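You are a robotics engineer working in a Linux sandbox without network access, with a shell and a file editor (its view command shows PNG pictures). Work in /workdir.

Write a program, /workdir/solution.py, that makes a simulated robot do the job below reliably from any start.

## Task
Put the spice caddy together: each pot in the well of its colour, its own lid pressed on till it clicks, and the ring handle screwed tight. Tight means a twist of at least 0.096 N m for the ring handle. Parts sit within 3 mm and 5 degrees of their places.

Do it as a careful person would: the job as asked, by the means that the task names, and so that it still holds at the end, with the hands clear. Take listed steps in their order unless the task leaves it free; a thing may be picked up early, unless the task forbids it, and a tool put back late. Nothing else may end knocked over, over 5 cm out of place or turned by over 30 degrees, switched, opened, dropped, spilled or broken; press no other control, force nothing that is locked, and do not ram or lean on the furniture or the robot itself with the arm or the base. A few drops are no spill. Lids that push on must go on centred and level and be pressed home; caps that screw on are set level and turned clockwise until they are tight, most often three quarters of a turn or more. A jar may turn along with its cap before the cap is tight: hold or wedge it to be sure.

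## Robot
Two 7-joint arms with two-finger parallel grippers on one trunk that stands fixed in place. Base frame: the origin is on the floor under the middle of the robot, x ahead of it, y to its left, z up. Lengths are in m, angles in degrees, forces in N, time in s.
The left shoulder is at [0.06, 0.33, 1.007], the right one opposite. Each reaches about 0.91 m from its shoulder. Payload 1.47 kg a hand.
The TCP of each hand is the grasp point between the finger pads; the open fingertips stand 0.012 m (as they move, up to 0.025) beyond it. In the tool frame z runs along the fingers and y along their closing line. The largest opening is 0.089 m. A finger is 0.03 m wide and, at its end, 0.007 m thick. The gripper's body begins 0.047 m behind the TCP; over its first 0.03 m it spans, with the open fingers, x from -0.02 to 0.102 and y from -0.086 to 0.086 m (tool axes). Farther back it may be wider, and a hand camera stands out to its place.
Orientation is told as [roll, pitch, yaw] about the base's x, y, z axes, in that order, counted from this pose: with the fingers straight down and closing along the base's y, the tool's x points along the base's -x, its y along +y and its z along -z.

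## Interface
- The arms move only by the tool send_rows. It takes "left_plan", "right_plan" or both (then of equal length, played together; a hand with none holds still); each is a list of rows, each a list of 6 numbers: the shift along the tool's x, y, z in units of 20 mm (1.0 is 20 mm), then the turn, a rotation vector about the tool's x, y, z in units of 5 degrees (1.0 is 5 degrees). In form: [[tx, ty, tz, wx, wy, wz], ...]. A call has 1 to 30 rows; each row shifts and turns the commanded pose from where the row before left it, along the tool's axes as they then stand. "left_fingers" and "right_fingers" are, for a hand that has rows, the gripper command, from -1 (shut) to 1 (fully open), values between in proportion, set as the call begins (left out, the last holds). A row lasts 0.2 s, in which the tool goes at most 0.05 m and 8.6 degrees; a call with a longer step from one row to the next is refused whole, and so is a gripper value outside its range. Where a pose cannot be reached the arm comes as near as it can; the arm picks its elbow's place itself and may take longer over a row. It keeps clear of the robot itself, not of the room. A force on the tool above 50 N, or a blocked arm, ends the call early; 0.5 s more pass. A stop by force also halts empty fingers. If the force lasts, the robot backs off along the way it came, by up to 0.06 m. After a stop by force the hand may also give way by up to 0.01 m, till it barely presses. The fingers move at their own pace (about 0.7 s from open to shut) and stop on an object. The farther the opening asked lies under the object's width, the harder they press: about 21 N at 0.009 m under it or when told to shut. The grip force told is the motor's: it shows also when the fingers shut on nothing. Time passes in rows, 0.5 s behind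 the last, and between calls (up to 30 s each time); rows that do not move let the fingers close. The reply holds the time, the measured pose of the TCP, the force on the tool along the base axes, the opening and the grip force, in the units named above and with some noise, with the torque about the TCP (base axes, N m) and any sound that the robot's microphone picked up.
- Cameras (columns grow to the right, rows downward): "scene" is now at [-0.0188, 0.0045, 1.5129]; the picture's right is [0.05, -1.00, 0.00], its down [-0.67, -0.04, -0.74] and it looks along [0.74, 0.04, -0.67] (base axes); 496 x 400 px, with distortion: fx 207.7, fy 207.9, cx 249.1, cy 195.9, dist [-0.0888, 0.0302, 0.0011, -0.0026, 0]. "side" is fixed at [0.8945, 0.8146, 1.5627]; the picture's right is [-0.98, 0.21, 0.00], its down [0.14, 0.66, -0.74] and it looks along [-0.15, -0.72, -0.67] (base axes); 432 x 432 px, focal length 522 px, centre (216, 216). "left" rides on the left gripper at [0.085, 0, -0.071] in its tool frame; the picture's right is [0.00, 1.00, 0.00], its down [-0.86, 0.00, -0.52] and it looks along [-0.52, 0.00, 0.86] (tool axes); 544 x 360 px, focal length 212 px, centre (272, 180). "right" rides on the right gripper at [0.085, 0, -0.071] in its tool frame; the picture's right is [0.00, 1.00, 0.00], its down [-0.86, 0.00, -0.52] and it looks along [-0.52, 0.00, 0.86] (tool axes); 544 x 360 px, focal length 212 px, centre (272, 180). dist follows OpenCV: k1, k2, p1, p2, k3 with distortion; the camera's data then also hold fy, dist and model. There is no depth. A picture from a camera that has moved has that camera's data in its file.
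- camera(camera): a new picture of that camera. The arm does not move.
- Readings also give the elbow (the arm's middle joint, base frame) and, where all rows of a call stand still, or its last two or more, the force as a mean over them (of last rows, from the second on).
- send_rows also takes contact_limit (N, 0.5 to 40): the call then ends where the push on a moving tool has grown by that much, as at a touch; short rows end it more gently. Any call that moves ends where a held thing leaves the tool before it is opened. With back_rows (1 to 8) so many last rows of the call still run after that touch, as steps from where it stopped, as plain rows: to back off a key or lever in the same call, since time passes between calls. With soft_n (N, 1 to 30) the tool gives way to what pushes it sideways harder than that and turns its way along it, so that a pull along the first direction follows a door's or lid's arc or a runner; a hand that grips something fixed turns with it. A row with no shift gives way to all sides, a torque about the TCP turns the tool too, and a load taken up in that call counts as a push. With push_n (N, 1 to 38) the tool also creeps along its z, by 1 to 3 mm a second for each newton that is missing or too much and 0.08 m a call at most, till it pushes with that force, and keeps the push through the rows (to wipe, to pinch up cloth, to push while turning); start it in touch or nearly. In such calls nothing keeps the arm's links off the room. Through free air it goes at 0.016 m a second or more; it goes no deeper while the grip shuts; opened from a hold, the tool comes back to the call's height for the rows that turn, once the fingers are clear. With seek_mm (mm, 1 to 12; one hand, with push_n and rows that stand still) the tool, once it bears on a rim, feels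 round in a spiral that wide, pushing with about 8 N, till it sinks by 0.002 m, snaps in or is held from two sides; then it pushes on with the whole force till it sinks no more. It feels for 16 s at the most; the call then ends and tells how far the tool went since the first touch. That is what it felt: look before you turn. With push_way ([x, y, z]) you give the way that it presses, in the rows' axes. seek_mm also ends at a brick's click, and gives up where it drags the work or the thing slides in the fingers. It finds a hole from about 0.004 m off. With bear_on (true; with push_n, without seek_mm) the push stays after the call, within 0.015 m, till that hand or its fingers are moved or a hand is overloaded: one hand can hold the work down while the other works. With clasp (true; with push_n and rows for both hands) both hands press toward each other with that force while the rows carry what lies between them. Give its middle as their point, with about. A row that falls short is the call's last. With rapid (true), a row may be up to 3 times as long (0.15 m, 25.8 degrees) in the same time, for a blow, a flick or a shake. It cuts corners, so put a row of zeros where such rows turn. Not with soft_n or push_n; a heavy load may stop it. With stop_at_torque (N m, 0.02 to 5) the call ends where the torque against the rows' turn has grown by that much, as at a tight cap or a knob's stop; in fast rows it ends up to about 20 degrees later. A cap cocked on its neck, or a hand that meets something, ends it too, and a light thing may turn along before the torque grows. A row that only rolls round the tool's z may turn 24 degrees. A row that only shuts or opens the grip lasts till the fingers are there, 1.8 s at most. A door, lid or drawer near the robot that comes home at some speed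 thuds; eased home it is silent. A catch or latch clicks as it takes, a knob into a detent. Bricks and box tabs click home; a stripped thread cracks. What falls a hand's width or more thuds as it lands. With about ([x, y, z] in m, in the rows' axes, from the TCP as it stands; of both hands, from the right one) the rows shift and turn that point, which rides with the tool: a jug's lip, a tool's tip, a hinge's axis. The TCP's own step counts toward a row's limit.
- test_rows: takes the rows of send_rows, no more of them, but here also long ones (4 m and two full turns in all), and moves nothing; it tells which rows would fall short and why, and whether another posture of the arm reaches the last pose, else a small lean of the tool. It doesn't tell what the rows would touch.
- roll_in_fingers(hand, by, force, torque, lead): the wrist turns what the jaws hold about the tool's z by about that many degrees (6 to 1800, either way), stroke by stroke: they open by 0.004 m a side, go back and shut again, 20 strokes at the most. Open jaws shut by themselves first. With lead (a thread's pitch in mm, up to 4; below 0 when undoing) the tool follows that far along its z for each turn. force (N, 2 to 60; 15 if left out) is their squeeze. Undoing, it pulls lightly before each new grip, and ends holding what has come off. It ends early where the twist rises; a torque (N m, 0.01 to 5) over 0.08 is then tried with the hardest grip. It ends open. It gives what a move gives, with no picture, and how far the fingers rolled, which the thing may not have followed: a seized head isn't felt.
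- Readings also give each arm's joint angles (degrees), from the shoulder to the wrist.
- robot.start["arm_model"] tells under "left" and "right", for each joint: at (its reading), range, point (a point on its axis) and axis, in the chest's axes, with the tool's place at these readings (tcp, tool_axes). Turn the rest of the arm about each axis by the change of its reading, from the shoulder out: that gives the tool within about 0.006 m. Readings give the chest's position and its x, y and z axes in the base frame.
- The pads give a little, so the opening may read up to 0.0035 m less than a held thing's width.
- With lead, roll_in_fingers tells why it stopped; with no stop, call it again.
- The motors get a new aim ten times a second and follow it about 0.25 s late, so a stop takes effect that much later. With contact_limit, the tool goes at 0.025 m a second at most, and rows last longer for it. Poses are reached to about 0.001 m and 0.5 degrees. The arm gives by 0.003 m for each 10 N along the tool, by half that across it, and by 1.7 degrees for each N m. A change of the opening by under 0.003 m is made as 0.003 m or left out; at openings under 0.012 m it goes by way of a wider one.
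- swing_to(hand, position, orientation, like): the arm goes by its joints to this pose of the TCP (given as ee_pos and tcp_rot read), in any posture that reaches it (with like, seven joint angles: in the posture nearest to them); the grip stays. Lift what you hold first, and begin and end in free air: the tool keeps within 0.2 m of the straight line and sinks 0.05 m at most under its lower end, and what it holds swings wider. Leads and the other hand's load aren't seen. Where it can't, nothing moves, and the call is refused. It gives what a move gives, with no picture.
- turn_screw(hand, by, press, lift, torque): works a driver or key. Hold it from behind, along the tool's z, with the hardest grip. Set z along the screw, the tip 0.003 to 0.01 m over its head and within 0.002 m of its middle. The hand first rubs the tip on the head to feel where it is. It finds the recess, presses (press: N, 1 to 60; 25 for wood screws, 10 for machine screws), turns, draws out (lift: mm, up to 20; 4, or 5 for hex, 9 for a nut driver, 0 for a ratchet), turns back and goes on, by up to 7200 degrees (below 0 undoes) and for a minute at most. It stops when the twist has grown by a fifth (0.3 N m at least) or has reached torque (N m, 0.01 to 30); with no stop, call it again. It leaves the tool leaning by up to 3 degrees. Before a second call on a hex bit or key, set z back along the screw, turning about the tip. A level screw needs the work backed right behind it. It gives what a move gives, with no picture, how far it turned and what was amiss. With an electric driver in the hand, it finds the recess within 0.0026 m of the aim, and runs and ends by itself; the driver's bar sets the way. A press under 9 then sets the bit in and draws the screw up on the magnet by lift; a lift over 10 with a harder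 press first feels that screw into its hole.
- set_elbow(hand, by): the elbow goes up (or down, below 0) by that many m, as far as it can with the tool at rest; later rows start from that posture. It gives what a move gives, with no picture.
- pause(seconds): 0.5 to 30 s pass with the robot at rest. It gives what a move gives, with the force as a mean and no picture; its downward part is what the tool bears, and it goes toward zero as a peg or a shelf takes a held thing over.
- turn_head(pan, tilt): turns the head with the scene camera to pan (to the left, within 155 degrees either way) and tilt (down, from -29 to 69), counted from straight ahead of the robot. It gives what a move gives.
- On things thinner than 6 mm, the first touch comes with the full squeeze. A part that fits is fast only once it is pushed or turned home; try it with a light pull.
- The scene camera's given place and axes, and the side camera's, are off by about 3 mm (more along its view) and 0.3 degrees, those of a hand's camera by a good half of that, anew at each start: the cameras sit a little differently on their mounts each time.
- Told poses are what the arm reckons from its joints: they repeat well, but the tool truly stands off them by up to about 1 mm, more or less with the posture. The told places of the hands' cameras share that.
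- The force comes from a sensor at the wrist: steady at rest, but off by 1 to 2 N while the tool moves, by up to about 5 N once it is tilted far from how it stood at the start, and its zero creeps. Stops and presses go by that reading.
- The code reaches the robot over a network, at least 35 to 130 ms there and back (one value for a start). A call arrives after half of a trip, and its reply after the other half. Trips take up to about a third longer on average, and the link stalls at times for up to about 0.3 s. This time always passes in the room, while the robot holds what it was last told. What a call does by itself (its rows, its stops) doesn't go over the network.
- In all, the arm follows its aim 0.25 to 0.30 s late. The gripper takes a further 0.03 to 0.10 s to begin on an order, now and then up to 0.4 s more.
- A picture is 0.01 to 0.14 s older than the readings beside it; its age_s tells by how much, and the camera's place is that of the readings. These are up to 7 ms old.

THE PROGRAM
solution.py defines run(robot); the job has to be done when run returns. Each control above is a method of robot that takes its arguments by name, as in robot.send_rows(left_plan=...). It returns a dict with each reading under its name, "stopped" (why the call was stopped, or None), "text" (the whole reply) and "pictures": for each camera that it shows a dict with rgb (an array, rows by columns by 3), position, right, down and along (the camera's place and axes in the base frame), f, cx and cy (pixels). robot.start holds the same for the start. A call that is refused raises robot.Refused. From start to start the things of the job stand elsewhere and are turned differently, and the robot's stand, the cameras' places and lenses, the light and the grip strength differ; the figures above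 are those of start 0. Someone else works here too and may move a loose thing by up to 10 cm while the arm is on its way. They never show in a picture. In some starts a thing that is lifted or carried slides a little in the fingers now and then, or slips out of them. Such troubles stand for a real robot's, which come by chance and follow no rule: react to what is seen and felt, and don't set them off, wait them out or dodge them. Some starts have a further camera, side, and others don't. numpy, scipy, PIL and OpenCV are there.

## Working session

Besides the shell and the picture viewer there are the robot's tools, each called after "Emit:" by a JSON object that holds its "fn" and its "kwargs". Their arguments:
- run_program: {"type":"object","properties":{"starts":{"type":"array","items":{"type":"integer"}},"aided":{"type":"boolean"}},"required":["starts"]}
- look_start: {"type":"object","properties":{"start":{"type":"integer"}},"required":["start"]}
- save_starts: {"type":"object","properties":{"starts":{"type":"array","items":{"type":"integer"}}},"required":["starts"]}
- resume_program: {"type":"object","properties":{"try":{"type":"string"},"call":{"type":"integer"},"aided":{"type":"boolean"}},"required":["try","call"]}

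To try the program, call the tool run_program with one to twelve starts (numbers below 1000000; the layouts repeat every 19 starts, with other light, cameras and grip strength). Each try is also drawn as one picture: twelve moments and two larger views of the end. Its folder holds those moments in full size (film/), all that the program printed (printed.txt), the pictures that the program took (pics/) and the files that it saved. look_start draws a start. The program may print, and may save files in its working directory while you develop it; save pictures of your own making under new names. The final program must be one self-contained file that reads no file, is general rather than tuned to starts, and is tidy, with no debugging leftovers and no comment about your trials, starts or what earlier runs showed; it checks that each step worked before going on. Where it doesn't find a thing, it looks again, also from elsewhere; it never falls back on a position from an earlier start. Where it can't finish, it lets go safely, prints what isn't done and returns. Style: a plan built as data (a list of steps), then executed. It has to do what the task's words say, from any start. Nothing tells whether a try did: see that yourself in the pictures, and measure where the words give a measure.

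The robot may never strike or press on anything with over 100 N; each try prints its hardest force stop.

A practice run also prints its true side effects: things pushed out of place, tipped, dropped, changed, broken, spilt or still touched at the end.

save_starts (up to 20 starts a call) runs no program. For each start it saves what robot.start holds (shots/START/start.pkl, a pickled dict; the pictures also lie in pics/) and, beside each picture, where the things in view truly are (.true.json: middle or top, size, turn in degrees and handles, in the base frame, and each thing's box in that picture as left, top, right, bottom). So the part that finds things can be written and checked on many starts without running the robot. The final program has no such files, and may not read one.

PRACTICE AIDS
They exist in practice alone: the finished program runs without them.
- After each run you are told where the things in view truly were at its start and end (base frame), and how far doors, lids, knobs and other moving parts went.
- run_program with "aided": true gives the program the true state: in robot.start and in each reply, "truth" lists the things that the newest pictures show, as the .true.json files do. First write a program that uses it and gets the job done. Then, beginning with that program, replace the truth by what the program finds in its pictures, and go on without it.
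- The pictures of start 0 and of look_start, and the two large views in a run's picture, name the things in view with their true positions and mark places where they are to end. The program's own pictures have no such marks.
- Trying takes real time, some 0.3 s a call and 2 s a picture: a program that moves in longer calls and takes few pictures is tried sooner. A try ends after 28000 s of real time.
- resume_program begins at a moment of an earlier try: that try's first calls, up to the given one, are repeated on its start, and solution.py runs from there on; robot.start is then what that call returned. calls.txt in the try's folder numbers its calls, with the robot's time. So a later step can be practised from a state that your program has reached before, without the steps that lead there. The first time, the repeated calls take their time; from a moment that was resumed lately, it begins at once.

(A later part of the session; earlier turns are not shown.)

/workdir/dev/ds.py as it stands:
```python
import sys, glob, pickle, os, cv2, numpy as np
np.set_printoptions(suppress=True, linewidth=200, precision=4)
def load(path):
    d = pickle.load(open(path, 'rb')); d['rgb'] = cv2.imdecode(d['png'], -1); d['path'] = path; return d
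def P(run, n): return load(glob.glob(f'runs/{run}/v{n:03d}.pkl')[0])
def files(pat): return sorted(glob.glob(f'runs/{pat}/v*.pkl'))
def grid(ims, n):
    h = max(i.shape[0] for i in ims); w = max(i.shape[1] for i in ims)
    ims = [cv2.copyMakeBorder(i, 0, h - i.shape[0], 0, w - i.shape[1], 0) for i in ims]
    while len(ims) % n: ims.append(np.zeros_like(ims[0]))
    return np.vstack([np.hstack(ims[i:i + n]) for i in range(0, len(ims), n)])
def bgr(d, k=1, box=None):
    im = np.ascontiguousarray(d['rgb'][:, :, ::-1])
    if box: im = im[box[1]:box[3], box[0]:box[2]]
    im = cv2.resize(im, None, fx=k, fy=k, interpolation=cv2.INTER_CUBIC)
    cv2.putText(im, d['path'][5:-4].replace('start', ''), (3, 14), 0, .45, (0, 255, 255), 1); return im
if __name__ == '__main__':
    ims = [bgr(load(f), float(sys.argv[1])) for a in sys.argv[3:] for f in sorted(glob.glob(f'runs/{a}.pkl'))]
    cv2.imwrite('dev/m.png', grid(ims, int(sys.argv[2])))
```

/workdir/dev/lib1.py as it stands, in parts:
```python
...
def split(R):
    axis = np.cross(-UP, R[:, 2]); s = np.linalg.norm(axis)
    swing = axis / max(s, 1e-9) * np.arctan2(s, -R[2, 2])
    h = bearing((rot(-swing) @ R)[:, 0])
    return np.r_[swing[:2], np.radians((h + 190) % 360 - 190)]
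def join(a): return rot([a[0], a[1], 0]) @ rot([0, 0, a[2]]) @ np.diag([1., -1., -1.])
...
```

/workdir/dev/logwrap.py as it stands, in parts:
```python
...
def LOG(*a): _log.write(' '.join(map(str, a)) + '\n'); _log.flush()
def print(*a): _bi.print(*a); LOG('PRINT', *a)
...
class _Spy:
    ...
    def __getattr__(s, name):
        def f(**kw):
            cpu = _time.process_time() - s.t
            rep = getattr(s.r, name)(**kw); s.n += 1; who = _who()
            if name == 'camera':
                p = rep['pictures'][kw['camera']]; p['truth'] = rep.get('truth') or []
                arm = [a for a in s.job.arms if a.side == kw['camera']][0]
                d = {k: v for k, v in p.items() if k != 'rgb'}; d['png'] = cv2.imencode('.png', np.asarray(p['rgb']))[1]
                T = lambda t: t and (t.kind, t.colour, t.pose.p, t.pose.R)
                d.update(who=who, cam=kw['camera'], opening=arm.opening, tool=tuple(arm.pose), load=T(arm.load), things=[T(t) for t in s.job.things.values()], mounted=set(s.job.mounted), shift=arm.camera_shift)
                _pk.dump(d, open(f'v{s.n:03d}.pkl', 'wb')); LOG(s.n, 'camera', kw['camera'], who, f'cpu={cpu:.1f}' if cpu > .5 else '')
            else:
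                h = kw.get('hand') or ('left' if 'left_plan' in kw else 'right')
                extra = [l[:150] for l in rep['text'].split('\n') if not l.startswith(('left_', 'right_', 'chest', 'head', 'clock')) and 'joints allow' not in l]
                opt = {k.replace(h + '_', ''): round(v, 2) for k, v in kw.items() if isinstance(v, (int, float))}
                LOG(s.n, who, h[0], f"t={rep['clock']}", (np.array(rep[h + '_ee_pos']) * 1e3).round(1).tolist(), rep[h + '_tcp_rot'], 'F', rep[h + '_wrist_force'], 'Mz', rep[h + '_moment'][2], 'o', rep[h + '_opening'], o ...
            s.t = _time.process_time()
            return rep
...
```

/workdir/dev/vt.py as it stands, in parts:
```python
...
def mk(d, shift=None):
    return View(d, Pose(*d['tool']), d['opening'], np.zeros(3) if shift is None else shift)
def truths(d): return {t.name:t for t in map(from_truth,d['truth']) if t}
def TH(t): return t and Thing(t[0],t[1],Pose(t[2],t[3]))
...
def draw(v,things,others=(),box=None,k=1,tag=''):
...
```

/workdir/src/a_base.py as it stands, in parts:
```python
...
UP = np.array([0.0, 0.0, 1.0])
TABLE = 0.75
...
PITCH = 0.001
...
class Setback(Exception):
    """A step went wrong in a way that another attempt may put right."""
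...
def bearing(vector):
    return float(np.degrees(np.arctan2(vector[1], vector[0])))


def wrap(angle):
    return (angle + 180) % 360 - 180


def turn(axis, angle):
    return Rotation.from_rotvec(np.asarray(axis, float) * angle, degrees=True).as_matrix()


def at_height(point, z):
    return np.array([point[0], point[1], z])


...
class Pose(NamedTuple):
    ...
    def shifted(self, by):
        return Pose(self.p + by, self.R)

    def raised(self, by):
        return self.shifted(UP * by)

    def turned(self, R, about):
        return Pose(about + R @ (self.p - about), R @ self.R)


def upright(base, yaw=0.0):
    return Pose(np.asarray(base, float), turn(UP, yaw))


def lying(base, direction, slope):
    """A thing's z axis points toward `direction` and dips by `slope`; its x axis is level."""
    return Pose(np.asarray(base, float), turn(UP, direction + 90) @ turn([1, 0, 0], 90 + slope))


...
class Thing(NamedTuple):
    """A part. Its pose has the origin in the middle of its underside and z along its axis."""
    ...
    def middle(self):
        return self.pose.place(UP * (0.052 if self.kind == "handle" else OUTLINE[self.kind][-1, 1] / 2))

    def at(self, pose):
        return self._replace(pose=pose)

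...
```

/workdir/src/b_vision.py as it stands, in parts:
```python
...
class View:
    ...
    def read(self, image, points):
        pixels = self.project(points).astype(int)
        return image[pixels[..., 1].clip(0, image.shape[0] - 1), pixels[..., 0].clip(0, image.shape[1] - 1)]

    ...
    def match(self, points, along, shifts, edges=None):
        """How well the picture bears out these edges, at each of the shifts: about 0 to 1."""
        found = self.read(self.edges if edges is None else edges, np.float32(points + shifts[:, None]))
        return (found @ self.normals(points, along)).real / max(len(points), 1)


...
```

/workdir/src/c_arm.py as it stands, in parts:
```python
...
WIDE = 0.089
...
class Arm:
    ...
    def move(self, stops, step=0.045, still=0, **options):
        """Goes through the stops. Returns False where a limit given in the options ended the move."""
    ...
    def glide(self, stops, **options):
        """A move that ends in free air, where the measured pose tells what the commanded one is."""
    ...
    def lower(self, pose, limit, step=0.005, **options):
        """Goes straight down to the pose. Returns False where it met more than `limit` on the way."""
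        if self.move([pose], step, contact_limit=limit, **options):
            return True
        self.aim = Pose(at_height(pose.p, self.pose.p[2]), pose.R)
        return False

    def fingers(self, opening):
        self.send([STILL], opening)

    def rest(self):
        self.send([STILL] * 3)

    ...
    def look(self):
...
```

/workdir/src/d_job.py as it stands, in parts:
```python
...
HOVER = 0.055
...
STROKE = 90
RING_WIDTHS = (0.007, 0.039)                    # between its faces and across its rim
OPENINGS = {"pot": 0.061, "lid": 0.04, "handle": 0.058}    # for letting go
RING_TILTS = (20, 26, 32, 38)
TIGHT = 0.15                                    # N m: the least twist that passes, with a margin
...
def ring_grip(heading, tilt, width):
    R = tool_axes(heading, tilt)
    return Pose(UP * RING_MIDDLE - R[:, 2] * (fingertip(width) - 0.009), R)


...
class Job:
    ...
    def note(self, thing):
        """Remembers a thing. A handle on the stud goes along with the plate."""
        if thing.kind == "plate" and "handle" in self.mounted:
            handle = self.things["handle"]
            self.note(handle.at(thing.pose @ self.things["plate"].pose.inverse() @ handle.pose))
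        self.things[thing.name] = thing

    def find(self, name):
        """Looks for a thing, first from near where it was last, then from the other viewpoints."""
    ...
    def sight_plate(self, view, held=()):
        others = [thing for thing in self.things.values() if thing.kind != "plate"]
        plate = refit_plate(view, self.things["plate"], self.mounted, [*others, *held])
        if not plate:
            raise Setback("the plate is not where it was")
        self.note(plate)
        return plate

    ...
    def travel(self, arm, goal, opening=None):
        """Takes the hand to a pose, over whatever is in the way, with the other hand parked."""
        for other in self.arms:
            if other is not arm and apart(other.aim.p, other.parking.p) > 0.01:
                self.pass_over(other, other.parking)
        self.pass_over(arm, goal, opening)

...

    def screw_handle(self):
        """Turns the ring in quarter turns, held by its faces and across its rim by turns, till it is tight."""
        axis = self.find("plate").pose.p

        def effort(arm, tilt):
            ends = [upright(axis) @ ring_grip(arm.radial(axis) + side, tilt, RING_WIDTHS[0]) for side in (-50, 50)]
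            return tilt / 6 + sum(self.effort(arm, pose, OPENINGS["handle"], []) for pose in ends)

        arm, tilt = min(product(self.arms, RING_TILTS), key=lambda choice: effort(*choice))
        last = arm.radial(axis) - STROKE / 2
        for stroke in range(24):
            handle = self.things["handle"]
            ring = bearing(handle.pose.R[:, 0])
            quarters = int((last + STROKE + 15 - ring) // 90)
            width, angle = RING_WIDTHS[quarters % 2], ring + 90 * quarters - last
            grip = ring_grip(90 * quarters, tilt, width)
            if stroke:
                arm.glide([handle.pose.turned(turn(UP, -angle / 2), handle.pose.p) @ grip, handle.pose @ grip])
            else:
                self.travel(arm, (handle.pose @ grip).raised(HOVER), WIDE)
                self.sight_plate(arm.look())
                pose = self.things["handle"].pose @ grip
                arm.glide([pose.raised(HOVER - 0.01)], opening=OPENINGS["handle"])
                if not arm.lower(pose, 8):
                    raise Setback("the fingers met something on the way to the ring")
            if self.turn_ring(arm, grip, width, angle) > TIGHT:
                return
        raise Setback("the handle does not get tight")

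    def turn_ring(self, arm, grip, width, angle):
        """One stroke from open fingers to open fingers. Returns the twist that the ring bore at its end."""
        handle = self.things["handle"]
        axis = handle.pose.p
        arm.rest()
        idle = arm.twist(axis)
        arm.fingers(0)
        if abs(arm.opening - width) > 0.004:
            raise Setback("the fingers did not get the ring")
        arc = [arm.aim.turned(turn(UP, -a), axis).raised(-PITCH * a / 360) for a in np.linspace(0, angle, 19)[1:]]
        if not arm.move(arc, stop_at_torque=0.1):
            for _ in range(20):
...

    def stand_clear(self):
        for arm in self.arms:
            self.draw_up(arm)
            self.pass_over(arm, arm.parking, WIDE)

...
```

```bash
cd /workdir && grep -E "^(29[6-9]|30[0-9]|31[0-3]) " runs/016_start5/log.txt | cut -c1-200; grep -c "turn_ring" runs/016_start5/log.txt; for r in 015_start0 015_start1 015_start2 015_start3 014_start17; do echo $r; grep "turn_ring" runs/$r/log.txt | tail -18 | awk '{for(i=1;i<=NF;i++){if($i=="Mz")m=$(i+1); if($i=="o")o=$(i+1); if($i=="F")y=$(i-1)}; printf "%s %s %s; ", y, m, o}'; echo; done
```

```text
296 rest<turn_ring<screw_handle l t=530.9 [713.7, 37.8, 859.3] [0.2, 19.9, 110.5] F [0.6, 0.3, 0.3] Mz -0.05 o 0.0581   
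297 glide<screw_handle l t=534.0 [710.4, 30.5, 859.8] [0.3, 20.1, -159.7] F [1.2, 0.2, 0.1] Mz 0.0 o 0.0581   
298 rest<turn_ring<screw_handle l t=535.2 [710.4, 30.7, 859.8] [0.3, 20.1, -159.8] F [1.3, 0.2, 0.1] Mz -0.01 o 0.0581   
299 fingers<turn_ring<screw_handle l t=536.7 [710.4, 30.5, 859.7] [0.3, 20.1, -159.5] F [1.4, -0.5, -0.2] Mz 0.01 o 0.0063 {'fingers': -1.0}  
300 turn_ring<screw_handle l t=540.9 [713.8, 37.9, 859.0] [0.2, 20.0, 110.3] F [1.6, -1.5, -0.4] Mz -0.05 o 0.0063 {'stop_at_torque': 0.1}  
301 rest<turn_ring<screw_handle l t=542.1 [713.9, 38.0, 859.0] [0.2, 20.0, 110.3] F [1.1, -2.1, -0.5] Mz -0.06 o 0.0063   
302 fingers<turn_ring<screw_handle l t=543.3 [712.9, 38.6, 860.4] [0.0, 20.1, 110.4] F [0.8, 0.4, -0.3] Mz -0.06 o 0.0581 {'fingers': 0.3}  
303 rest<turn_ring<screw_handle l t=544.5 [712.8, 38.5, 860.2] [0.0, 20.1, 110.4] F [0.7, 0.4, -0.2] Mz -0.05 o 0.0581   
304 glide<screw_handle l t=547.7 [710.1, 30.7, 859.0] [0.3, 20.1, -159.5] F [0.9, 0.1, -0.2] Mz 0.0 o 0.0581   
305 rest<turn_ring<screw_handle l t=548.9 [710.1, 30.9, 858.9] [0.3, 20.1, -159.6] F [1.1, 0.2, -0.3] Mz -0.01 o 0.0581   
306 fingers<turn_ring<screw_handle l t=551.0 [710.3, 30.7, 859.1] [0.2, 19.7, -159.7] F [1.2, -2.3, -0.1] Mz -0.01 o 0.0389 {'fingers': -1.0}  
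307 turn_ring<screw_handle l t=555.1 [712.8, 37.8, 858.6] [0.1, 20.0, 119.5] F [1.3, -1.6, -0.2] Mz -0.19 o 0.0389 {'stop_at_torque': 0.1} ['stopped in row 18 (left hand): the torque grew by the amoun
308 turn_ring<screw_handle l t=556.5 [712.9, 37.9, 858.6] [0.1, 20.0, 118.4] F [0.3, -0.7, 0.2] Mz 0.11 o 0.0389   
309 turn_ring<screw_handle l t=557.9 [713.0, 37.9, 858.6] [0.1, 20.0, 117.1] F [0.3, -0.1, -0.1] Mz 0.11 o 0.0389   
310 turn_ring<screw_handle l t=559.3 [713.2, 38.0, 858.6] [0.1, 20.0, 115.5] F [0.5, 0.3, 0.2] Mz 0.12 o 0.0389   
311 turn_ring<screw_handle l t=560.7 [713.3, 38.0, 858.6] [0.1, 20.0, 114.0] F [0.5, 0.0, 0.2] Mz 0.12 o 0.0389   
312 turn_ring<screw_handle l t=562.1 [713.3, 37.8, 858.5] [0.1, 20.0, 112.4] F [0.7, 0.2, 0.0] Mz 0.1 o 0.0389   
313 turn_ring<screw_handle l t=563.5 [713.5, 37.9, 858.5] [0.1, 20.0, 110.9] F [1.0, 0.2, 0.2] Mz 0.09 o 0.0389   
118
015_start0
112.6] -0.03 0.058; -157.4] -0.05 0.058; -157.4] -0.05 0.0065; 112.8] -0.03 0.0065; 112.9] -0.05 0.0065; 112.9] -0.03 0.0576; 112.9] -0.03 0.0576; -157.3] -0.05 0.0576; -157.2] -0.05 0.0388; 119.8] -0.22 0.0388; 118.8] 0.13 0.0388; 117.4] 0.13 0.0388; 115.9] 0.11 0.0388; 114.5] 0.13 0.0388; 112.8] 0.15 0.0388; 112.8] 0.16 0.0388; 112.8] -0.04 0.058; 112.8] -0.04 0.058; 
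015_start1
103.0] 0.0 0.0064; 103.1] 0.0 0.0064; 103.1] 0.01 0.058; 103.1] 0.02 0.058; -166.9] 0.03 0.058; -166.9] 0.02 0.0387; 169.2] -0.13 0.0387; 168.4] 0.16 0.0387; 166.9] 0.15 0.0387; 165.5] 0.19 0.0387; 164.1] 0.18 0.0387; 162.6] 0.19 0.0387; 160.9] 0.19 0.0387; 159.5] 0.19 0.0387; 158.3] 0.29 0.0387; 158.3] 0.24 0.0387; 157.8] 0.02 0.058; 157.8] -0.01 0.058; 
015_start2
-163.5] -0.05 0.058; -163.5] -0.01 0.0064; 106.6] 0.0 0.0064; 106.6] -0.01 0.0064; 106.5] -0.02 0.058; 106.5] -0.03 0.058; -163.7] -0.04 0.058; -163.8] -0.03 0.0388; 114.3] -0.14 0.0388; 113.4] 0.14 0.0388; 111.8] 0.14 0.0388; 110.2] 0.1 0.0388; 109.0] 0.13 0.0388; 107.3] 0.14 0.0388; 105.9] 0.27 0.0388; 105.9] 0.22 0.0388; 105.4] -0.05 0.058; 105.4] -0.04 0.058; 
015_start3
113.4] 0.01 0.0389; 113.4] 0.02 0.058; 113.4] 0.02 0.058; -156.8] 0.0 0.058; -156.8] -0.01 0.0064; 113.2] 0.01 0.0064; 113.2] 0.01 0.0064; 113.2] 0.01 0.058; 113.2] 0.01 0.058; -157.0] 0.0 0.058; -157.0] 0.01 0.0389; 122.7] -0.13 0.0389; 122.0] 0.14 0.0389; 120.5] 0.19 0.0389; 118.9] 0.2 0.0389; 118.9] 0.19 0.0389; 118.7] 0.02 0.058; 118.7] 0.01 0.058; 
014_start17
```

```bash
cd /workdir && python3 - <<'EOF'
J='src/d_job.py'
s=open(J).read()
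a=s.index('    def screw_handle'); b=s.index('    def stand_clear')
s=s[:a]+'''    def screw_handle(self):
        """Turns the ring down in quarter turns, held by its faces and across its rim by turns, then tightens it."""
        axis = self.find("plate").pose.p

        def effort(arm, tilt, headings):
            poses = [upright(axis) @ ring_grip(heading, tilt, RING_WIDTHS[0]) for heading in headings]
            return tilt / 6 + sum(self.effort(arm, pose, OPENINGS["handle"], []) for pose in poses)

        arm, tilt = min(product(self.arms, RING_TILTS), key=lambda pair: effort(*pair, pair[0].radial(axis) + np.r_[-50, 55]))
        radial, snug = arm.radial(axis), False
        for stroke in range(26):
            ring = bearing(self.things["handle"].pose.R[:, 0])
            quarters, by_faces = int((radial + 60 - ring) // 90), 2 * round((radial + 10 - ring) / 180)
            if snug and effort(arm, tilt, ring + 90 * by_faces - np.r_[0, 15]) < np.inf:
                quarters = by_faces
            width = RING_WIDTHS[quarters % 2]
            grip = ring_grip(90 * quarters, tilt, width)
            if stroke:
                arm.glide([self.things["handle"].pose @ grip])
            else:
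                self.reach_for_ring(arm, grip)
            arm.rest()
            idle = arm.twist(self.things["handle"].pose.p)
            arm.fingers(0)
            if abs(arm.opening - width) > 0.004:
                raise Setback("the fingers did not get the ring")
            twist = self.tighten(arm, idle) if snug else 0.0
            snug = not snug and not self.turn_ring(arm, ring + 90 * quarters - radial + STROKE / 2, stop_at_torque=0.1)
            arm.fingers(OPENINGS["handle"])
            if twist > TIGHT:
                return
        raise Setback("the handle does not get tight")

    def reach_for_ring(self, arm, grip):
        self.travel(arm, (self.things["handle"].pose @ grip).raised(HOVER), WIDE)
        self.sight_plate(arm.look())
        pose = self.things["handle"].pose @ grip
        arm.glide([pose.raised(HOVER - 0.01)], opening=OPENINGS["handle"])
        if not arm.lower(pose, 8):
            raise Setback("the fingers met something on the way to the ring")

    def turn_ring(self, arm, angle, **options):
        """Turns the held ring clockwise. Returns False where a limit given in the options ended the turn."""
        def screwed(pose, by):
            return pose.turned(turn(UP, -by), handle.pose.p).raised(-PITCH * by / 360)

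        handle, heading = self.things["handle"], bearing(arm.pose.R[:, 0])
        shares = np.linspace(0, 1, int(angle / 5) + 2)[1:]
        whole = arm.move([screwed(arm.aim, angle * share) for share in shares], **options)
        self.note(handle.at(screwed(handle.pose, wrap(heading - bearing(arm.pose.R[:, 0])))))
        return whole

    def tighten(self, arm, idle):
        """Edges the held ring on against the growing twist. Returns the highest twist that it bore."""
        twists = [0.0]
        while len(twists) < 14 and twists[-1] < 1.7 * TIGHT:
            self.turn_ring(arm, 1.2, still=3)
            twists.append(arm.twist(self.things["handle"].pose.p) - idle)
        return max(twists)

'''+s[b:]
open(J,'w').write(s)
EOF
cat >> dev/logwrap.py <<'EOF'
def _from_truth(t):
    n = t['name']; c = np.array(t['centre'], float); w = n.split()
    if n == 'caddy plate': return Thing('plate', '', upright(at_height(c, TABLE), t['yaw'] + 45))
    if n == 'ring handle':
        if t['tilt'] < 20: return Thing('handle', '', upright(c - UP * .052, t['yaw']))
        P = lying(c, t['yaw'] - 90, t['tilt'] - 90); return Thing('handle', '', P.shifted(-P.R[:, 2] * .052))
    if n.endswith('spice pot'): return Thing('pot', w[0], upright(c - UP * .02))
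    if n.endswith('pot lid'): return Thing('lid', w[0], upright(c - UP * .019))
_S = {'score': 0, 'truth': []}
_fit = fit
def fit(*a, **k):
    r = _fit(*a, **k); _S['score'] = r[1]; return r
def _err(t):
    if t is None: return 'NONE'
    for x in _S['truth']:
        T = _from_truth(x)
        if T and T.name == t.name:
            a = wrap(2 * (bearing(t.pose.R[:, 0]) - bearing(T.pose.R[:, 0]))) / 2
            return f"err {((t.middle - T.middle) * 1e3).round(1).tolist()}" + (f' yaw {a:.1f}' if t.kind in ('plate', 'handle') else '') + f" tilt {x.get('tilt')}"
    return f"at {(t.middle * 1e3).round(1).tolist()}"
def _spy(name, arg, post=lambda a, r: r):
    g = globals()[name]
    def f(*a, **k):
        r = g(*a, **k)
        if 'find_' not in _sys._getframe(1).f_code.co_name: LOG('   V', name, a[arg].name, 'stands' if a[arg].stands else '', f"m={_S['score']:.2f}", _err(post(a, r)))
        return r
    globals()[name] = f
_spy('refine', 1); _spy('refit_plate', 1); _spy('in_hand', 1, lambda a, r: r.at(a[0].tool @ r.pose))
_find_things = find_things
def find_things(*a):
    r = _find_things(*a); LOG('   V found', {n: (t.middle[:2] * 1e3).round().astype(int).tolist() for n, t in r.items()}); return r
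EOF
sed -i "s/p\['truth'\] = rep.get('truth') or \[\]/p['truth'] = _S['truth'] = rep.get('truth') or []/" dev/logwrap.py; sh dev/mk
```

```text
(no output)
```

Emit:
{"fn": "run_program", "kwargs": {"starts": [6,7,8,9,10,12], "aided": true}}

```text
start 6: the program ran to its end; ended at 611 s after 309 calls; force stops 0; side effects: none; picture: runs/017_start6/film.png
truly, at the start (base frame, m): caddy plate middle [0.673, 0.04, 0.758], turned -107.0 degrees; red spice pot middle [0.626, 0.273, 0.77], turned -95.0 degrees; green spice pot middle [0.775, 0.268, 0.77], turned -113.0 degrees; blue spice pot middle [0.605, 0.204, 0.77], turned -90.0 degrees; white spice pot middle [0.709, 0.193, 0.77], turned -87.0 degrees; ring handle middle [0.698, -0.248, 0.757], turned 92.0 degrees; red pot lid middle [0.661, -0.146, 0.769], turned -145.0 degrees; green pot lid middle [0.564, -0.157, 0.769], turned -94.0 degrees; blue pot lid middle [0.758, -0.207, 0.769], turned 123.0 degrees; white pot lid middle [0.568, -0.269, 0.769], turned 177.0 degrees
truly, at the end (base frame, m): caddy plate middle [0.674, 0.039, 0.758], turned -107.0 degrees; red spice pot middle [0.651, 0.084, 0.774], turned -125.0 degrees; green spice pot middle [0.63, 0.016, 0.774], turned -165.0 degrees; blue spice pot middle [0.698, -0.005, 0.774], turned -76.0 degrees; white spice pot middle [0.718, 0.063, 0.774], turned -25.0 degrees; ring handle middle [0.674, 0.039, 0.811], turned -107.0 degrees; red pot lid middle [0.651, 0.084, 0.807], turned -130.0 degrees; green pot lid middle [0.63, 0.016, 0.807], turned -73.0 degrees; blue pot lid middle [0.698, -0.005, 0.807], turned 108.0 degrees; white pot lid middle [0.718, 0.063, 0.807], turned -153.0 degrees; water jug middle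 [0.65, 0.7, 0.855], turned -160.0 degrees; plain brass plate middle [0.75, -0.41, 0.76], turned 0.0 degrees
The spice caddy is together.

start 7: the program ran to its end; ended at 594 s after 307 calls; force stops 0; side effects: none; picture: runs/017_start7/film.png
truly, at the start (base frame, m): caddy plate middle [0.668, 0.045, 0.758], turned -102.0 degrees; red spice pot middle [0.631, 0.299, 0.77], turned -91.0 degrees; green spice pot middle [0.765, 0.298, 0.77], turned -78.0 degrees; blue spice pot middle [0.61, 0.208, 0.77], turned -60.0 degrees; white spice pot middle [0.755, 0.212, 0.77], turned -89.0 degrees; ring handle middle [0.773, -0.126, 0.757], turned -111.0 degrees; red pot lid middle [0.66, -0.11, 0.769], turned 177.0 degrees; green pot lid middle [0.569, -0.125, 0.769], turned -99.0 degrees; blue pot lid middle [0.787, -0.256, 0.769], turned -114.0 degrees; white pot lid middle [0.652, -0.235, 0.769], turned 174.0 degrees
truly, at the end (base frame, m): caddy plate middle [0.675, 0.047, 0.758], turned -103.0 degrees; red spice pot middle [0.649, 0.09, 0.774], turned -123.0 degrees; green spice pot middle [0.633, 0.021, 0.774], turned -123.0 degrees; blue spice pot middle [0.702, 0.005, 0.774], turned -106.0 degrees; white spice pot middle [0.718, 0.073, 0.774], turned -150.0 degrees; ring handle middle [0.675, 0.047, 0.811], turned -102.0 degrees; red pot lid middle [0.649, 0.09, 0.807], turned -167.0 degrees; green pot lid middle [0.633, 0.021, 0.807], turned -85.0 degrees; blue pot lid middle [0.702, 0.005, 0.807], turned -93.0 degrees; white pot lid middle [0.718, 0.073, 0.807], turned -156.0 degrees; water jug middle [0.65, 0.7, 0.855], turned -160.0 degrees; plain brass plate middle [0.75, -0.41, 0.76], turned 0.0 degrees
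press the blue lid on: the blue lid is not where it was
The spice caddy is together.

start 8: the program ran to its end; ended at 678 s after 346 calls; force stops 0; side effects: none; picture: runs/017_start8/film.png
truly, at the start (base frame, m): caddy plate middle [0.688, 0.057, 0.758], turned -94.0 degrees; red spice pot middle [0.613, 0.33, 0.77], turned -73.0 degrees; green spice pot middle [0.814, 0.311, 0.77], turned -118.0 degrees; blue spice pot middle [0.589, 0.253, 0.77], turned -98.0 degrees; white spice pot middle [0.7, 0.2, 0.77], turned -89.0 degrees; ring handle middle [0.74, -0.132, 0.757], turned -157.0 degrees; red pot lid middle [0.557, -0.117, 0.769], turned 170.0 degrees; green pot lid middle [0.747, -0.251, 0.769], turned -104.0 degrees; blue pot lid middle [0.644, -0.254, 0.769], turned -18.0 degrees; white pot lid middle [0.56, -0.249, 0.769], turned 49.0 degrees
truly, at the end (base frame, m): caddy plate middle [0.688, 0.058, 0.758], turned -94.0 degrees; red spice pot middle [0.657, 0.096, 0.774], turned -88.0 degrees; green spice pot middle [0.651, 0.026, 0.774], turned -159.0 degrees; blue spice pot middle [0.721, 0.02, 0.774], turned -143.0 degrees; white spice pot middle [0.727, 0.091, 0.774], turned -150.0 degrees; ring handle middle [0.688, 0.058, 0.811], turned -102.0 degrees; red pot lid middle [0.657, 0.096, 0.807], turned -161.0 degrees; green pot lid middle [0.651, 0.026, 0.807], turned -74.0 degrees; blue pot lid middle [0.721, 0.02, 0.807], turned -3.0 degrees; white pot lid middle [0.727, 0.091, 0.807], turned 78.0 degrees; water jug middle [0.65, 0.7, 0.855], turned -160.0 degrees; plain brass plate middle [0.75, -0.41, 0.76], turned 0.0 degrees
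put the white pot in its well: the left arm stopped: stopped in row 4 (left hand): the held thing left the tool; the commanded pose is now the measured one
put the red pot in its well: the left arm stopped: stopped in row 6 (left hand): the held thing left the tool; the commanded pose is now the measured one
The spice caddy is together.

start 9: the program crashed; ended at 359 s after 200 calls; force stops 0; side effects: none; picture: runs/017_start9/film.png
truly, at the start (base frame, m): caddy plate middle [0.718, -0.065, 0.758], turned -89.0 degrees; red spice pot middle [0.622, 0.216, 0.77], turned -68.0 degrees; green spice pot middle [0.754, 0.178, 0.77], turned -106.0 degrees; blue spice pot middle [0.572, 0.132, 0.77], turned -82.0 degrees; white spice pot middle [0.823, 0.079, 0.77], turned -80.0 degrees; ring handle middle [0.748, -0.333, 0.757], turned -151.0 degrees; red pot lid middle [0.645, -0.256, 0.769], turned -98.0 degrees; green pot lid middle [0.537, -0.212, 0.769], turned -55.0 degrees; blue pot lid middle [0.727, -0.228, 0.769], turned 42.0 degrees; white pot lid middle [0.568, -0.34, 0.769], turned 125.0 degrees
truly, at the end (base frame, m): caddy plate middle [0.719, -0.065, 0.758], turned -89.0 degrees; red spice pot middle [0.683, -0.03, 0.774], turned -98.0 degrees; green spice pot middle [0.685, -0.101, 0.774], turned -137.0 degrees; blue spice pot middle [0.756, -0.099, 0.774], turned -111.0 degrees; white spice pot middle [0.754, -0.029, 0.774], turned -126.0 degrees; ring handle middle [0.729, -0.295, 0.76], turned 176.0 degrees; red pot lid middle [0.683, -0.03, 0.807], turned -67.0 degrees; green pot lid middle [0.685, -0.101, 0.807], turned -56.0 degrees; blue pot lid middle [0.756, -0.099, 0.807], turned 42.0 degrees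; white pot lid middle [0.754, -0.029, 0.807], turned 154.0 degrees; plain brass plate middle [0.75, -0.51, 0.76], turned 0.0 degrees; spice caddy leaflet middle [1.013, -0.343, 0.875], turned -135.0 degrees; water jug middle [0.65, 0.6, 0.855], turned -160.0 degrees
set the ring handle on the stud: the handle did not go in
Traceback (most recent call last):
  File "solution.py", line 1206, in carry_out
    step.action(job, *step.arguments)
    ~~~~~~~~~~~^^^^^^^^^^^^^^^^^^^^^^
  File "solution.py", line 1089, in start_handle
    free = self.insert(move)
  File "solution.py", line 1025, in insert
    raise Setback(f"the {arm.load.name} did not go in")
<run_path>.Setback: the handle did not go in

During handling of the above exception, another exception occurred:

Traceback (most recent call last):
  File "solution.py", line 1263, in run
    try: _run(_Spy(robot))
         ~~~~^^^^^^^^^^^^^
  File "solution.py", line 1217, in run
    if not carry_out(job, step):
           ~~~~~~~~~^^^^^^^^^^^
  File "solution.py", line 1260, in carry_out
    def carry_out(job, step): LOG('=====', step.what); return _carry(job, step)
                                                              ~~~~~~^^^^^^^^^^^
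  File "solution.py", line 1210, in carry_out
    job.recover()
    ~~~~~~~~~~~^^
  File "solution.py", line 1179, in recover
    self.set_down(arm, arm.taken_at)
    ~~~~~~~~~~~~~^^^^^^^^^^^^^^^^^^^
  File "solution.py", line 977, in set_down
    self.travel(arm, pose.raised(0.015))
    ~~~~~~~~~~~^^^^^^^^^^^^^^^^^^^^^^^^^
  File "solution.py", line 926, in travel
    self.pass_over(arm, goal, opening)
    ~~~~~~~~~~~~~~^^^^^^^^^^^^^^^^^^^^
  File "solution.py", line 940, in pass_over
    arm.glide([*ends, goal], step=0.03 if arm.load else 0.045, opening=opening)
    ~~~~~~~~~^^^^^^^^^^^^^^^^^^^^^^^^^^^^^^^^^^^^^^^^^^^^^^^^^^^^^^^^^^^^^^^^^^
  File "solution.py", line 680, in glide
    self.move(stops, still=1, **options)
    ~~~~~~~~~^^^^^^^^^^^^^^^^^^^^^^^^^^^
  File "solution.py", line 673, in move
    raise Setback(f"the {self.side} arm stopped: {why}")
<run_path>.Setback: the right arm stopped: stopped in row 12 (right hand): the held thing left the tool; the commanded pose is now the measured one

start 10: the program ran to its end; ended at 604 s after 324 calls; force stops 0; side effects: none; picture: runs/017_start10/film.png
truly, at the start (base frame, m): caddy plate middle [0.756, 0.058, 0.758], turned -81.0 degrees; red spice pot middle [0.569, 0.288, 0.77], turned -112.0 degrees; green spice pot middle [0.65, 0.307, 0.77], turned -88.0 degrees; blue spice pot middle [0.59, 0.104, 0.77], turned -83.0 degrees; white spice pot middle [0.734, 0.204, 0.77], turned -66.0 degrees; ring handle middle [0.743, -0.092, 0.757], turned 170.0 degrees; red pot lid middle [0.619, -0.107, 0.769], turned -107.0 degrees; green pot lid middle [0.723, -0.196, 0.769], turned -6.0 degrees; blue pot lid middle [0.635, -0.24, 0.769], turned 74.0 degrees; white pot lid middle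 [0.542, -0.261, 0.769], turned -86.0 degrees; water jug middle [0.65, 0.7, 0.855], turned -160.0 degrees
truly, at the end (base frame, m): caddy plate middle [0.755, 0.058, 0.758], turned -81.0 degrees; red spice pot middle [0.715, 0.088, 0.774], turned -128.0 degrees; green spice pot middle [0.726, 0.018, 0.774], turned -119.0 degrees; blue spice pot middle [0.795, 0.029, 0.774], turned -68.0 degrees; white spice pot middle [0.785, 0.098, 0.774], turned -113.0 degrees; ring handle middle [0.755, 0.058, 0.811], turned -157.0 degrees; red pot lid middle [0.715, 0.088, 0.807], turned -93.0 degrees; green pot lid middle [0.726, 0.018, 0.807], turned 8.0 degrees; blue pot lid middle [0.795, 0.029, 0.807], turned 103.0 degrees; white pot lid middle [0.785, 0.098, 0.807], turned -57.0 degrees; water jug middle [0.65, 0.7, 0.855], turned -160.0 degrees; plain brass plate middle [0.75, -0.41, 0.76], turned 0.0 degrees
The spice caddy is together.

start 12: the program ran to its end; ended at 455 s after 250 calls; force stops 0; side effects: none; picture: runs/017_start12/film.png
truly, at the start (base frame, m): caddy plate middle [0.683, -0.072, 0.758], turned -65.0 degrees; red spice pot middle [0.6, 0.225, 0.77], turned -88.0 degrees; green spice pot middle [0.715, 0.216, 0.77], turned -89.0 degrees; blue spice pot middle [0.583, 0.148, 0.77], turned -88.0 degrees; white spice pot middle [0.703, 0.131, 0.77], turned -115.0 degrees; ring handle middle [0.656, -0.194, 0.762], turned 154.0 degrees; red pot lid middle [0.779, -0.25, 0.769], turned 103.0 degrees; green pot lid middle [0.63, -0.332, 0.769], turned 57.0 degrees; blue pot lid middle [0.746, -0.336, 0.769], turned -97.0 degrees; white pot lid middle [0.545, -0.355, 0.769], turned -174.0 degrees; water jug middle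 [0.65, 0.6, 0.855], turned -160.0 degrees
truly, at the end (base frame, m): caddy plate middle [0.683, -0.072, 0.758], turned -65.0 degrees; red spice pot middle [0.636, -0.054, 0.774], turned -103.0 degrees; green spice pot middle [0.666, -0.119, 0.774], turned -89.0 degrees; blue spice pot middle [0.73, -0.088, 0.774], turned -116.0 degrees; white spice pot middle [0.7, -0.024, 0.774], turned -145.0 degrees; ring handle middle [0.656, -0.194, 0.762], turned 153.0 degrees; red pot lid middle [0.636, -0.054, 0.807], turned 133.0 degrees; green pot lid middle [0.666, -0.119, 0.807], turned 74.0 degrees; blue pot lid middle [0.73, -0.088, 0.807], turned -81.0 degrees; white pot lid middle [0.7, -0.024, 0.807], turned -144.0 degrees; water jug middle [0.65, 0.6, 0.855], turned -160.0 degrees; plain brass plate middle [0.75, -0.51, 0.76], turned 0.0 degrees
press the green lid on: the green lid is not where it was
set the ring handle on the stud: the handle is nowhere to be seen
set the ring handle on the stud: the handle is nowhere to be seen
set the ring handle on the stud: the handle is nowhere to be seen
set the ring handle on the stud: the handle is nowhere to be seen
set the ring handle on the stud: the handle is nowhere to be seen
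Not done: set the ring handle on the stud; screw the ring handle tight; draw the hands back
```

```bash
cd /workdir; sed -n '/===== set the ring/,$p' runs/017_start9/log.txt | cut -c1-330 | grep -v "^  File\|^    [a-z~]" | head -60
```

```text
===== set the ring handle on the stud
159 glide<travel<survey r t=279.4 [568.0, -320.0, 1047.6] [-0.1, 28.2, -179.9] F [0.5, 0.1, 0.1] Mz -0.01 o 0.0888 {'fingers': 1.0}  
160 camera right survey<find<take 
   V found {'plate': [719, -65], 'handle': [748, -336]}
161 glide<travel<pick r t=286.0 [756.0, -351.3, 836.4] [0.1, 25.0, 117.1] F [0.0, 0.0, 0.1] Mz 0.03 o 0.0888 {'fingers': 1.0}  cpu=3.4
162 camera right sight<pick<take 
   V refine handle  m=0.63 err [0.9, -0.8, 0.3] yaw -0.3 tilt 95
163 glide<pick<take r t=287.4 [756.8, -348.5, 826.1] [0.2, 24.9, 118.8] F [0.1, -0.1, -0.4] Mz 0.03 o 0.0336 {'fingers': -0.24}  
164 lower<pick<take r t=290.1 [757.4, -348.4, 781.1] [0.2, 24.9, 118.8] F [0.0, -0.2, 0.0] Mz 0.03 o 0.0336 {'contact_limit': 8}  
165 camera right sight<pick<take 
   V refine handle  m=0.65 err [1.0, -1.0, 0.3] yaw -0.4 tilt 95
166 fingers<pick<take r t=291.7 [757.5, -348.6, 781.5] [0.2, 24.9, 118.8] F [0.0, -0.4, 0.1] Mz 0.05 o 0.0149 {'fingers': -1.0}  
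167 glide<pick<take r t=293.1 [757.1, -348.8, 811.3] [0.2, 24.9, 118.8] F [0.1, -0.2, -1.2] Mz 0.02 o 0.0149   
168 glide<travel<set_down r t=296.2 [717.4, -300.3, 796.9] [0.1, 24.8, -179.7] F [0.3, -0.6, -1.3] Mz 0.04 o 0.0149   
169 lower<set_down<take r t=298.0 [716.7, -300.4, 781.5] [0.1, 24.8, -179.7] F [-0.2, -0.9, 1.7] Mz 0.04 o 0.0149 {'contact_limit': 6}  
170 fingers<let_go<set_down r t=299.3 [716.8, -300.3, 779.8] [0.2, 25.2, -179.7] F [0.0, -0.3, 0.0] Mz 0.02 o 0.0576 {'fingers': 0.3}  
171 glide<let_go<set_down r t=300.7 [716.9, -300.0, 879.9] [0.2, 25.2, -179.7] F [0.4, -0.3, -0.2] Mz 0.01 o 0.0576   
172 glide<travel<pick r t=305.8 [709.8, -300.4, 833.3] [-0.1, 55.8, -179.9] F [0.5, -0.5, -0.1] Mz 0.07 o 0.0888 {'fingers': 1.0}  cpu=2.7
173 camera right sight<pick<take 
   V refine handle  m=0.64 err [0.2, -0.7, 0.3] yaw -0.4 tilt 95
174 glide<pick<take r t=307.2 [709.0, -300.0, 823.0] [0.1, 56.3, -179.3] F [0.6, -0.4, 0.0] Mz 0.06 o 0.0336 {'fingers': -0.24}  
175 lower<pick<take r t=309.8 [709.0, -300.6, 778.3] [0.0, 55.8, -179.5] F [0.7, -0.4, -0.1] Mz 0.06 o 0.0336 {'contact_limit': 8}  
176 camera right sight<pick<take 
   V refine handle  m=0.61 err [0.5, -0.6, 0.3] yaw -0.5 tilt 95
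177 fingers<pick<take r t=311.3 [709.1, -300.7, 778.5] [0.0, 55.8, -179.4] F [0.7, -0.4, -0.1] Mz 0.06 o 0.0149 {'fingers': -1.0}  
178 glide<pick<take r t=312.8 [709.7, -300.5, 808.3] [0.0, 55.8, -179.4] F [0.9, -0.3, -1.3] Mz 0.04 o 0.0149   
179 glide<travel<set_down r t=317.2 [700.1, -280.3, 806.1] [-0.4, -39.0, -89.8] F [-0.4, -0.6, -1.2] Mz 0.1 o 0.0149   
180 lower<set_down<take r t=319.0 [700.4, -279.4, 789.5] [-0.3, -39.0, -89.8] F [-0.3, 0.0, -0.3] Mz 0.07 o 0.0149 {'contact_limit': 6}  
181 fingers<let_go<set_down r t=320.3 [700.4, -279.6, 789.6] [-0.3, -39.0, -89.9] F [-0.3, -0.5, -0.1] Mz 0.08 o 0.058 {'fingers': 0.3}  
182 glide<let_go<set_down r t=321.8 [699.7, -279.3, 890.0] [-0.2, -39.0, -89.9] F [-0.6, -0.9, -0.1] Mz 0.1 o 0.0583   
183 glide<travel<pick r t=326.0 [694.5, -299.9, 905.3] [0.2, 20.0, 179.9] F [0.5, -0.7, -0.6] Mz 0.03 o 0.0888 {'fingers': 1.0}  
184 camera right sight<pick<take 
   V refine handle stands m=0.51 err [1.0, 0.4, 0.0] yaw -0.6 tilt 0
185 glide<pick<take r t=327.5 [695.0, -300.0, 894.8] [0.2, 20.0, -179.5] F [0.4, -0.4, -0.1] Mz 0.02 o 0.0355 {'fingers': -0.19}  
186 lower<pick<take r t=330.1 [695.2, -299.2, 850.2] [0.2, 20.0, -179.5] F [0.2, -0.3, -0.1] Mz 0.02 o 0.0355 {'contact_limit': 8}  
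187 camera right sight<pick<take 
   V refine handle stands m=0.48 err [1.1, 0.3, 0.0] yaw -0.3 tilt 0
188 fingers<pick<take r t=331.6 [695.1, -299.2, 850.3] [-0.3, 20.1, -179.7] F [-0.1, -0.4, -0.3] Mz 0.01 o 0.0065 {'fingers': -1.0}  
189 glide<pick<take r t=333.1 [694.8, -299.8, 880.5] [-0.3, 20.1, -179.7] F [0.4, -0.2, -1.5] Mz 0.01 o 0.0065   
190 glide<travel<sight_seat r t=336.1 [696.2, -116.9, 943.3] [-0.6, 20.3, -113.4] F [0.4, -0.3, -1.3] Mz 0.01 o 0.0065   
191 camera right sight_seat<insert<start_handle 
   V in_hand handle  m=0.22 err [1.6, 2.9, 3.1] yaw 0.1 tilt 0
   V refit_plate plate stands m=0.58 err [-0.4, -0.9, 0.0] yaw -0.0 tilt 0
192 glide<travel<insert r t=338.7 [715.8, -72.0, 875.9] [-0.2, 19.9, -113.5] F [0.6, -0.1, -1.7] Mz 0.02 o 0.0065   cpu=0.6
193 rest<insert<start_handle r t=340.0 [715.9, -72.0, 875.9] [-0.2, 19.9, -113.5] F [0.6, -0.1, -1.5] Mz 0.02 o 0.0065   
194 lower<insert<start_handle r t=342.1 [716.5, -72.4, 866.9] [-0.2, 20.0, -113.5] F [0.4, 0.2, -0.4] Mz -0.03 o 0.0065 {'contact_limit': 5} ["stopped in row 8 (right hand): the force on the tool changed by as much as was asked; the commanded pose now lies on the row's line, as far along as t"] 
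195 camera right insert<start_handle 
   V in_hand handle  m=0.21 err [0.7, 3.0, 3.6] yaw -0.2 tilt 0
196 insert<start_handle r t=353.1 [718.1, -68.5, 862.0] [-0.4, 20.6, -113.2] F [-0.7, -0.7, 1.2] Mz 0.02 o 0.0065 {'push_n': 9, 'seek_mm': 4} ['the right tool went since the first touch: [0.0019, 0.0037, -0.005]', 'stopped in row 5 (right hand): it sank and bears again, or is held from two sides; the commanded pose is now the me
197 insert<start_handle r t=354.3 [717.7, -68.6, 865.3] [-0.5, 20.5, -113.2] F [0.4, 0.0, -1.6] Mz 0.0 o 0.0065   
PRINT set the ring handle on the stud: the handle did not go in
198 glide<recover r t=355.3 [718.6, -68.3, 886.2] [-0.5, 20.6, -113.2] F [0.5, 0.1, -0.8] Mz 0.0 o 0.0065   
199 glide<recover r t=356.4 [717.9, -68.4, 879.7] [-0.5, 20.5, -113.2] F [0.4, 0.0, -1.0] Mz 0.01 o 0.0065   
200 glide<travel<set_down r t=359.4 [694.9, -298.8, 911.2] [0.1, 19.9, -179.3] F [0.5, -0.1, -0.3] Mz 0.01 o 0.0  ['stopped in row 12 (right hand): the held thing left the tool; the commanded pose is now the measured one'] 
Traceback (most recent call last):
<run_path>.Setback: the handle did not go in

During handling of the above exception, another exception occurred:

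Traceback (most recent call last):
```

```bash
cd /workdir && cat > dev/errs.py <<'EOF'
import sys,glob,re,numpy as np
np.set_printoptions(suppress=True,linewidth=200)
R={}
for f in sorted(glob.glob(f'runs/{sys.argv[1]}/log.txt')):
    who='';n=0;prev=''
    for l in open(f):
        m=re.match(r'(\d+) (\S+) (\S+) (\S+)',l)
        if m and m[2]=='camera': n=m[1]; who=m[4].split('<')[0]+('-low' if prev.startswith('lower') else '')
        elif m: prev=m[2]
        m=re.match(r'\s+V (\w+) (?:\w+ )?(pot|lid|plate|handle) (stands)? ?m=(\S+) (NONE|err (\[.*\])(?: yaw (\S+))?|at)',l)
        if m: R.setdefault((who,m[1],m[2],m[3] or ''),[]).append((f[5:-8]+'/'+n,float(m[4]),eval(m[6]) if m[6] else None,float(m[7] or 0),m[5]))
for k,x in sorted(R.items()):
    ok=[r for r in x if r[4]!='NONE']; lo=min(ok,key=lambda r:r[1]) if ok else None; e=[r for r in x if r[2]]
    out=f"{' '.join(k):42s} n={len(x):3d} m={np.mean([r[1] for r in ok]):.2f} min {lo[1]:.2f} ({lo[0]})" if ok else str(k)
    if e: w=max(e,key=lambda r:np.hypot(*r[2][:2])); out+=f" xy {np.mean([np.hypot(*r[2][:2]) for r in e]):.1f} worst {w[2]} ({w[0]}) z {np.mean([r[2][2] for r in e]):.1f}±{np.std([r[2][2] for r in e]):.1f} yaw {max(abs(r[3]) for r in e)}"
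    print(out,[(r[0],r[1]) for r in x if r[4]=='NONE'] or '')
EOF
python3 dev/errs.py '017*'; grep -c seek runs/01[67]*/log.txt
```

```text
insert-low in_hand handle                  n=  1 m=0.21 min 0.21 (017_start9/195) xy 3.1 worst [0.7, 3.0, 3.6] (017_start9/195) z 3.6±0.0 yaw 0.2 
insert-low in_hand lid                     n=  1 m=0.63 min 0.63 (017_start6/156) xy 0.1 worst [-0.1, 0.1, 1.8] (017_start6/156) z 1.8±0.0 yaw 0.0 
insert-low in_hand pot                     n=  1 m=0.59 min 0.59 (017_start7/80) xy 1.7 worst [1.4, 1.0, 0.3] (017_start7/80) z 0.3±0.0 yaw 0.0 
reach_for_ring refit_plate plate stands    n=  4 m=0.59 min 0.56 (017_start8/246) xy 1.3 worst [1.5, -1.9, 0.0] (017_start6/212) z 0.0±0.0 yaw 0.2 
seat_pot refine pot stands                 n= 24 m=0.58 min 0.50 (017_start12/28) xy 0.8 worst [1.1, 1.2, 0.0] (017_start8/118) z 0.0±0.0 yaw 0.0 
seat_pot refit_plate plate stands          n= 24 m=0.62 min 0.51 (017_start6/48) xy 1.0 worst [0.3, -1.9, 0.0] (017_start6/28) z 0.0±0.0 yaw 1.4 
sight refine handle                        n=  9 m=0.65 min 0.63 (017_start10/175) xy 1.2 worst [-1.0, -1.3, 0.3] (017_start6/167) z 0.3±0.0 yaw 0.7 
sight refine handle stands                 n=  5 m=0.55 min 0.51 (017_start9/184) xy 0.8 worst [0.9, -1.1, 0.0] (017_start6/189) z 0.0±0.0 yaw 2.9 
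sight refine lid stands                    n= 26 m=0.78 min 0.61 (017_start6/108) xy 0.9 worst [-1.0, 1.4, 0.0] (017_start10/144) z 0.0±0.0 yaw 0.0 
sight refine pot stands                    n= 26 m=0.68 min 0.61 (017_start8/48) xy 0.8 worst [1.1, -1.1, 0.0] (017_start12/52) z 0.0±0.0 yaw 0.0 
sight-low refine handle                    n=  9 m=0.64 min 0.59 (017_start10/178) xy 1.1 worst [0.5, -1.7, 0.3] (017_start10/178) z 0.3±0.0 yaw 0.6 
sight-low refine handle stands             n=  5 m=0.50 min 0.48 (017_start8/225) xy 0.7 worst [0.8, -1.0, -0.0] (017_start6/192) z 0.0±0.0 yaw 0.4 
sight-low refine lid stands                n= 26 m=0.75 min 0.52 (017_start6/111) xy 0.8 worst [-0.6, -1.6, 0.0] (017_start6/92) z 0.0±0.0 yaw 0.0 [('017_start12/147', 0.03), ('017_start7/96', 0.05)]
sight-low refine pot stands                n= 26 m=0.61 min 0.50 (017_start8/51) xy 0.7 worst [0.9, 0.9, 0.0] (017_start8/107) z 0.0±0.0 yaw 0.0 
sight_seat in_hand handle                  n=  5 m=0.30 min 0.22 (017_start9/191) xy 1.4 worst [1.6, 2.9, 3.1] (017_start9/191) z 0.1±1.5 yaw 3.1 
sight_seat in_hand lid                     n= 24 m=0.62 min 0.47 (017_start12/115) xy 1.0 worst [0.3, -1.7, 0.8] (017_start6/96) z 0.1±0.7 yaw 0.0 
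sight_seat in_hand pot                     n= 24 m=0.59 min 0.49 (017_start10/20) xy 0.8 worst [0.3, -1.6, 0.8] (017_start6/21) z 0.5±0.9 yaw 0.0 
sight_seat refine pot stands               n= 24 m=0.64 min 0.57 (017_start12/161) xy 0.9 worst [-0.0, 1.6, 0.0] (017_start7/127) z 0.0±0.0 yaw 0.0 
sight_seat refit_plate plate stands        n= 53 m=0.60 min 0.49 (017_start6/152) xy 1.1 worst [1.0, -1.9, 0.0] (017_start6/196) z 0.0±0.0 yaw 1.0 
runs/016_start4/log.txt:0
runs/016_start5/log.txt:0
runs/017_start10/log.txt:0
runs/017_start12/log.txt:0
runs/017_start6/log.txt:1
runs/017_start7/log.txt:1
runs/017_start8/log.txt:0
runs/017_start9/log.txt:1
```

```bash
cd /workdir && cat > dev/t.py <<'EOF'
exec(open('dev/vt.py').read())
ims=[]
for run,n in [('017_start9',187),('017_start9',191),('017_start9',195),('017_start6',196)]:
    d=P(run,n); v=mk(d,d['shift']); T=truths(d)['handle']; L=TH(d['load'])
    h=v.tool.R[:,0]*[1,1,0]; h/=np.linalg.norm(h); e=(T.pose.p-v.tool.p)*1e3
    print(n,'truth rel tool',e@h,e@np.cross(UP,h),e[2],[t for t in d['truth'] if 'handle' in t['name']], L and (v.tool.R@L.pose.p*1e3)@np.array([h,np.cross(UP,h),UP]).T)
    ims.append(draw(v,[T],box=(T.middle+UP*.01,150),k=1.5,tag=str(n)))
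cv2.imwrite('dev/m.png',grid(ims,4))
EOF
python3 dev/t.py
```

```text
187 truth rel tool 4.792836002309239 -0.8418569088434987 -100.19999999999996 [{'name': 'ring handle', 'centre': [0.7, -0.3, 0.802], 'size': [0.039, 0.023, 0.104], 'yaw': 1.0, 'tilt': 0, 'foot_top_z': [0.75, 0.854]}] None
191 truth rel tool 3.896961352675317 0.8146730729285415 -100.30000000000005 [{'name': 'ring handle', 'centre': [0.697, -0.113, 0.895], 'size': [0.039, 0.023, 0.104], 'yaw': 67.0, 'tilt': 0, 'foot_top_z': [0.843, 0.947]}] [   6.3878    0.5414 -100.274 ]
195 truth rel tool 4.633187930682395 0.37890579169344624 -99.9000000000001 [{'name': 'ring handle', 'centre': [0.718, -0.068, 0.819], 'size': [0.039, 0.023, 0.104], 'yaw': 67.0, 'tilt': 0, 'foot_top_z': [0.767, 0.871]}] [  6.8604   0.0487 -97.2598]
196 truth rel tool 6.409784277784738 0.5428310163059857 -100.40000000000005 [{'name': 'ring handle', 'centre': [0.659, -0.008, 0.895], 'size': [0.039, 0.023, 0.104], 'yaw': -107.0, 'tilt': 0, 'foot_top_z': [0.843, 0.947]}] [   5.3593   -0.075  -100.3899]
```

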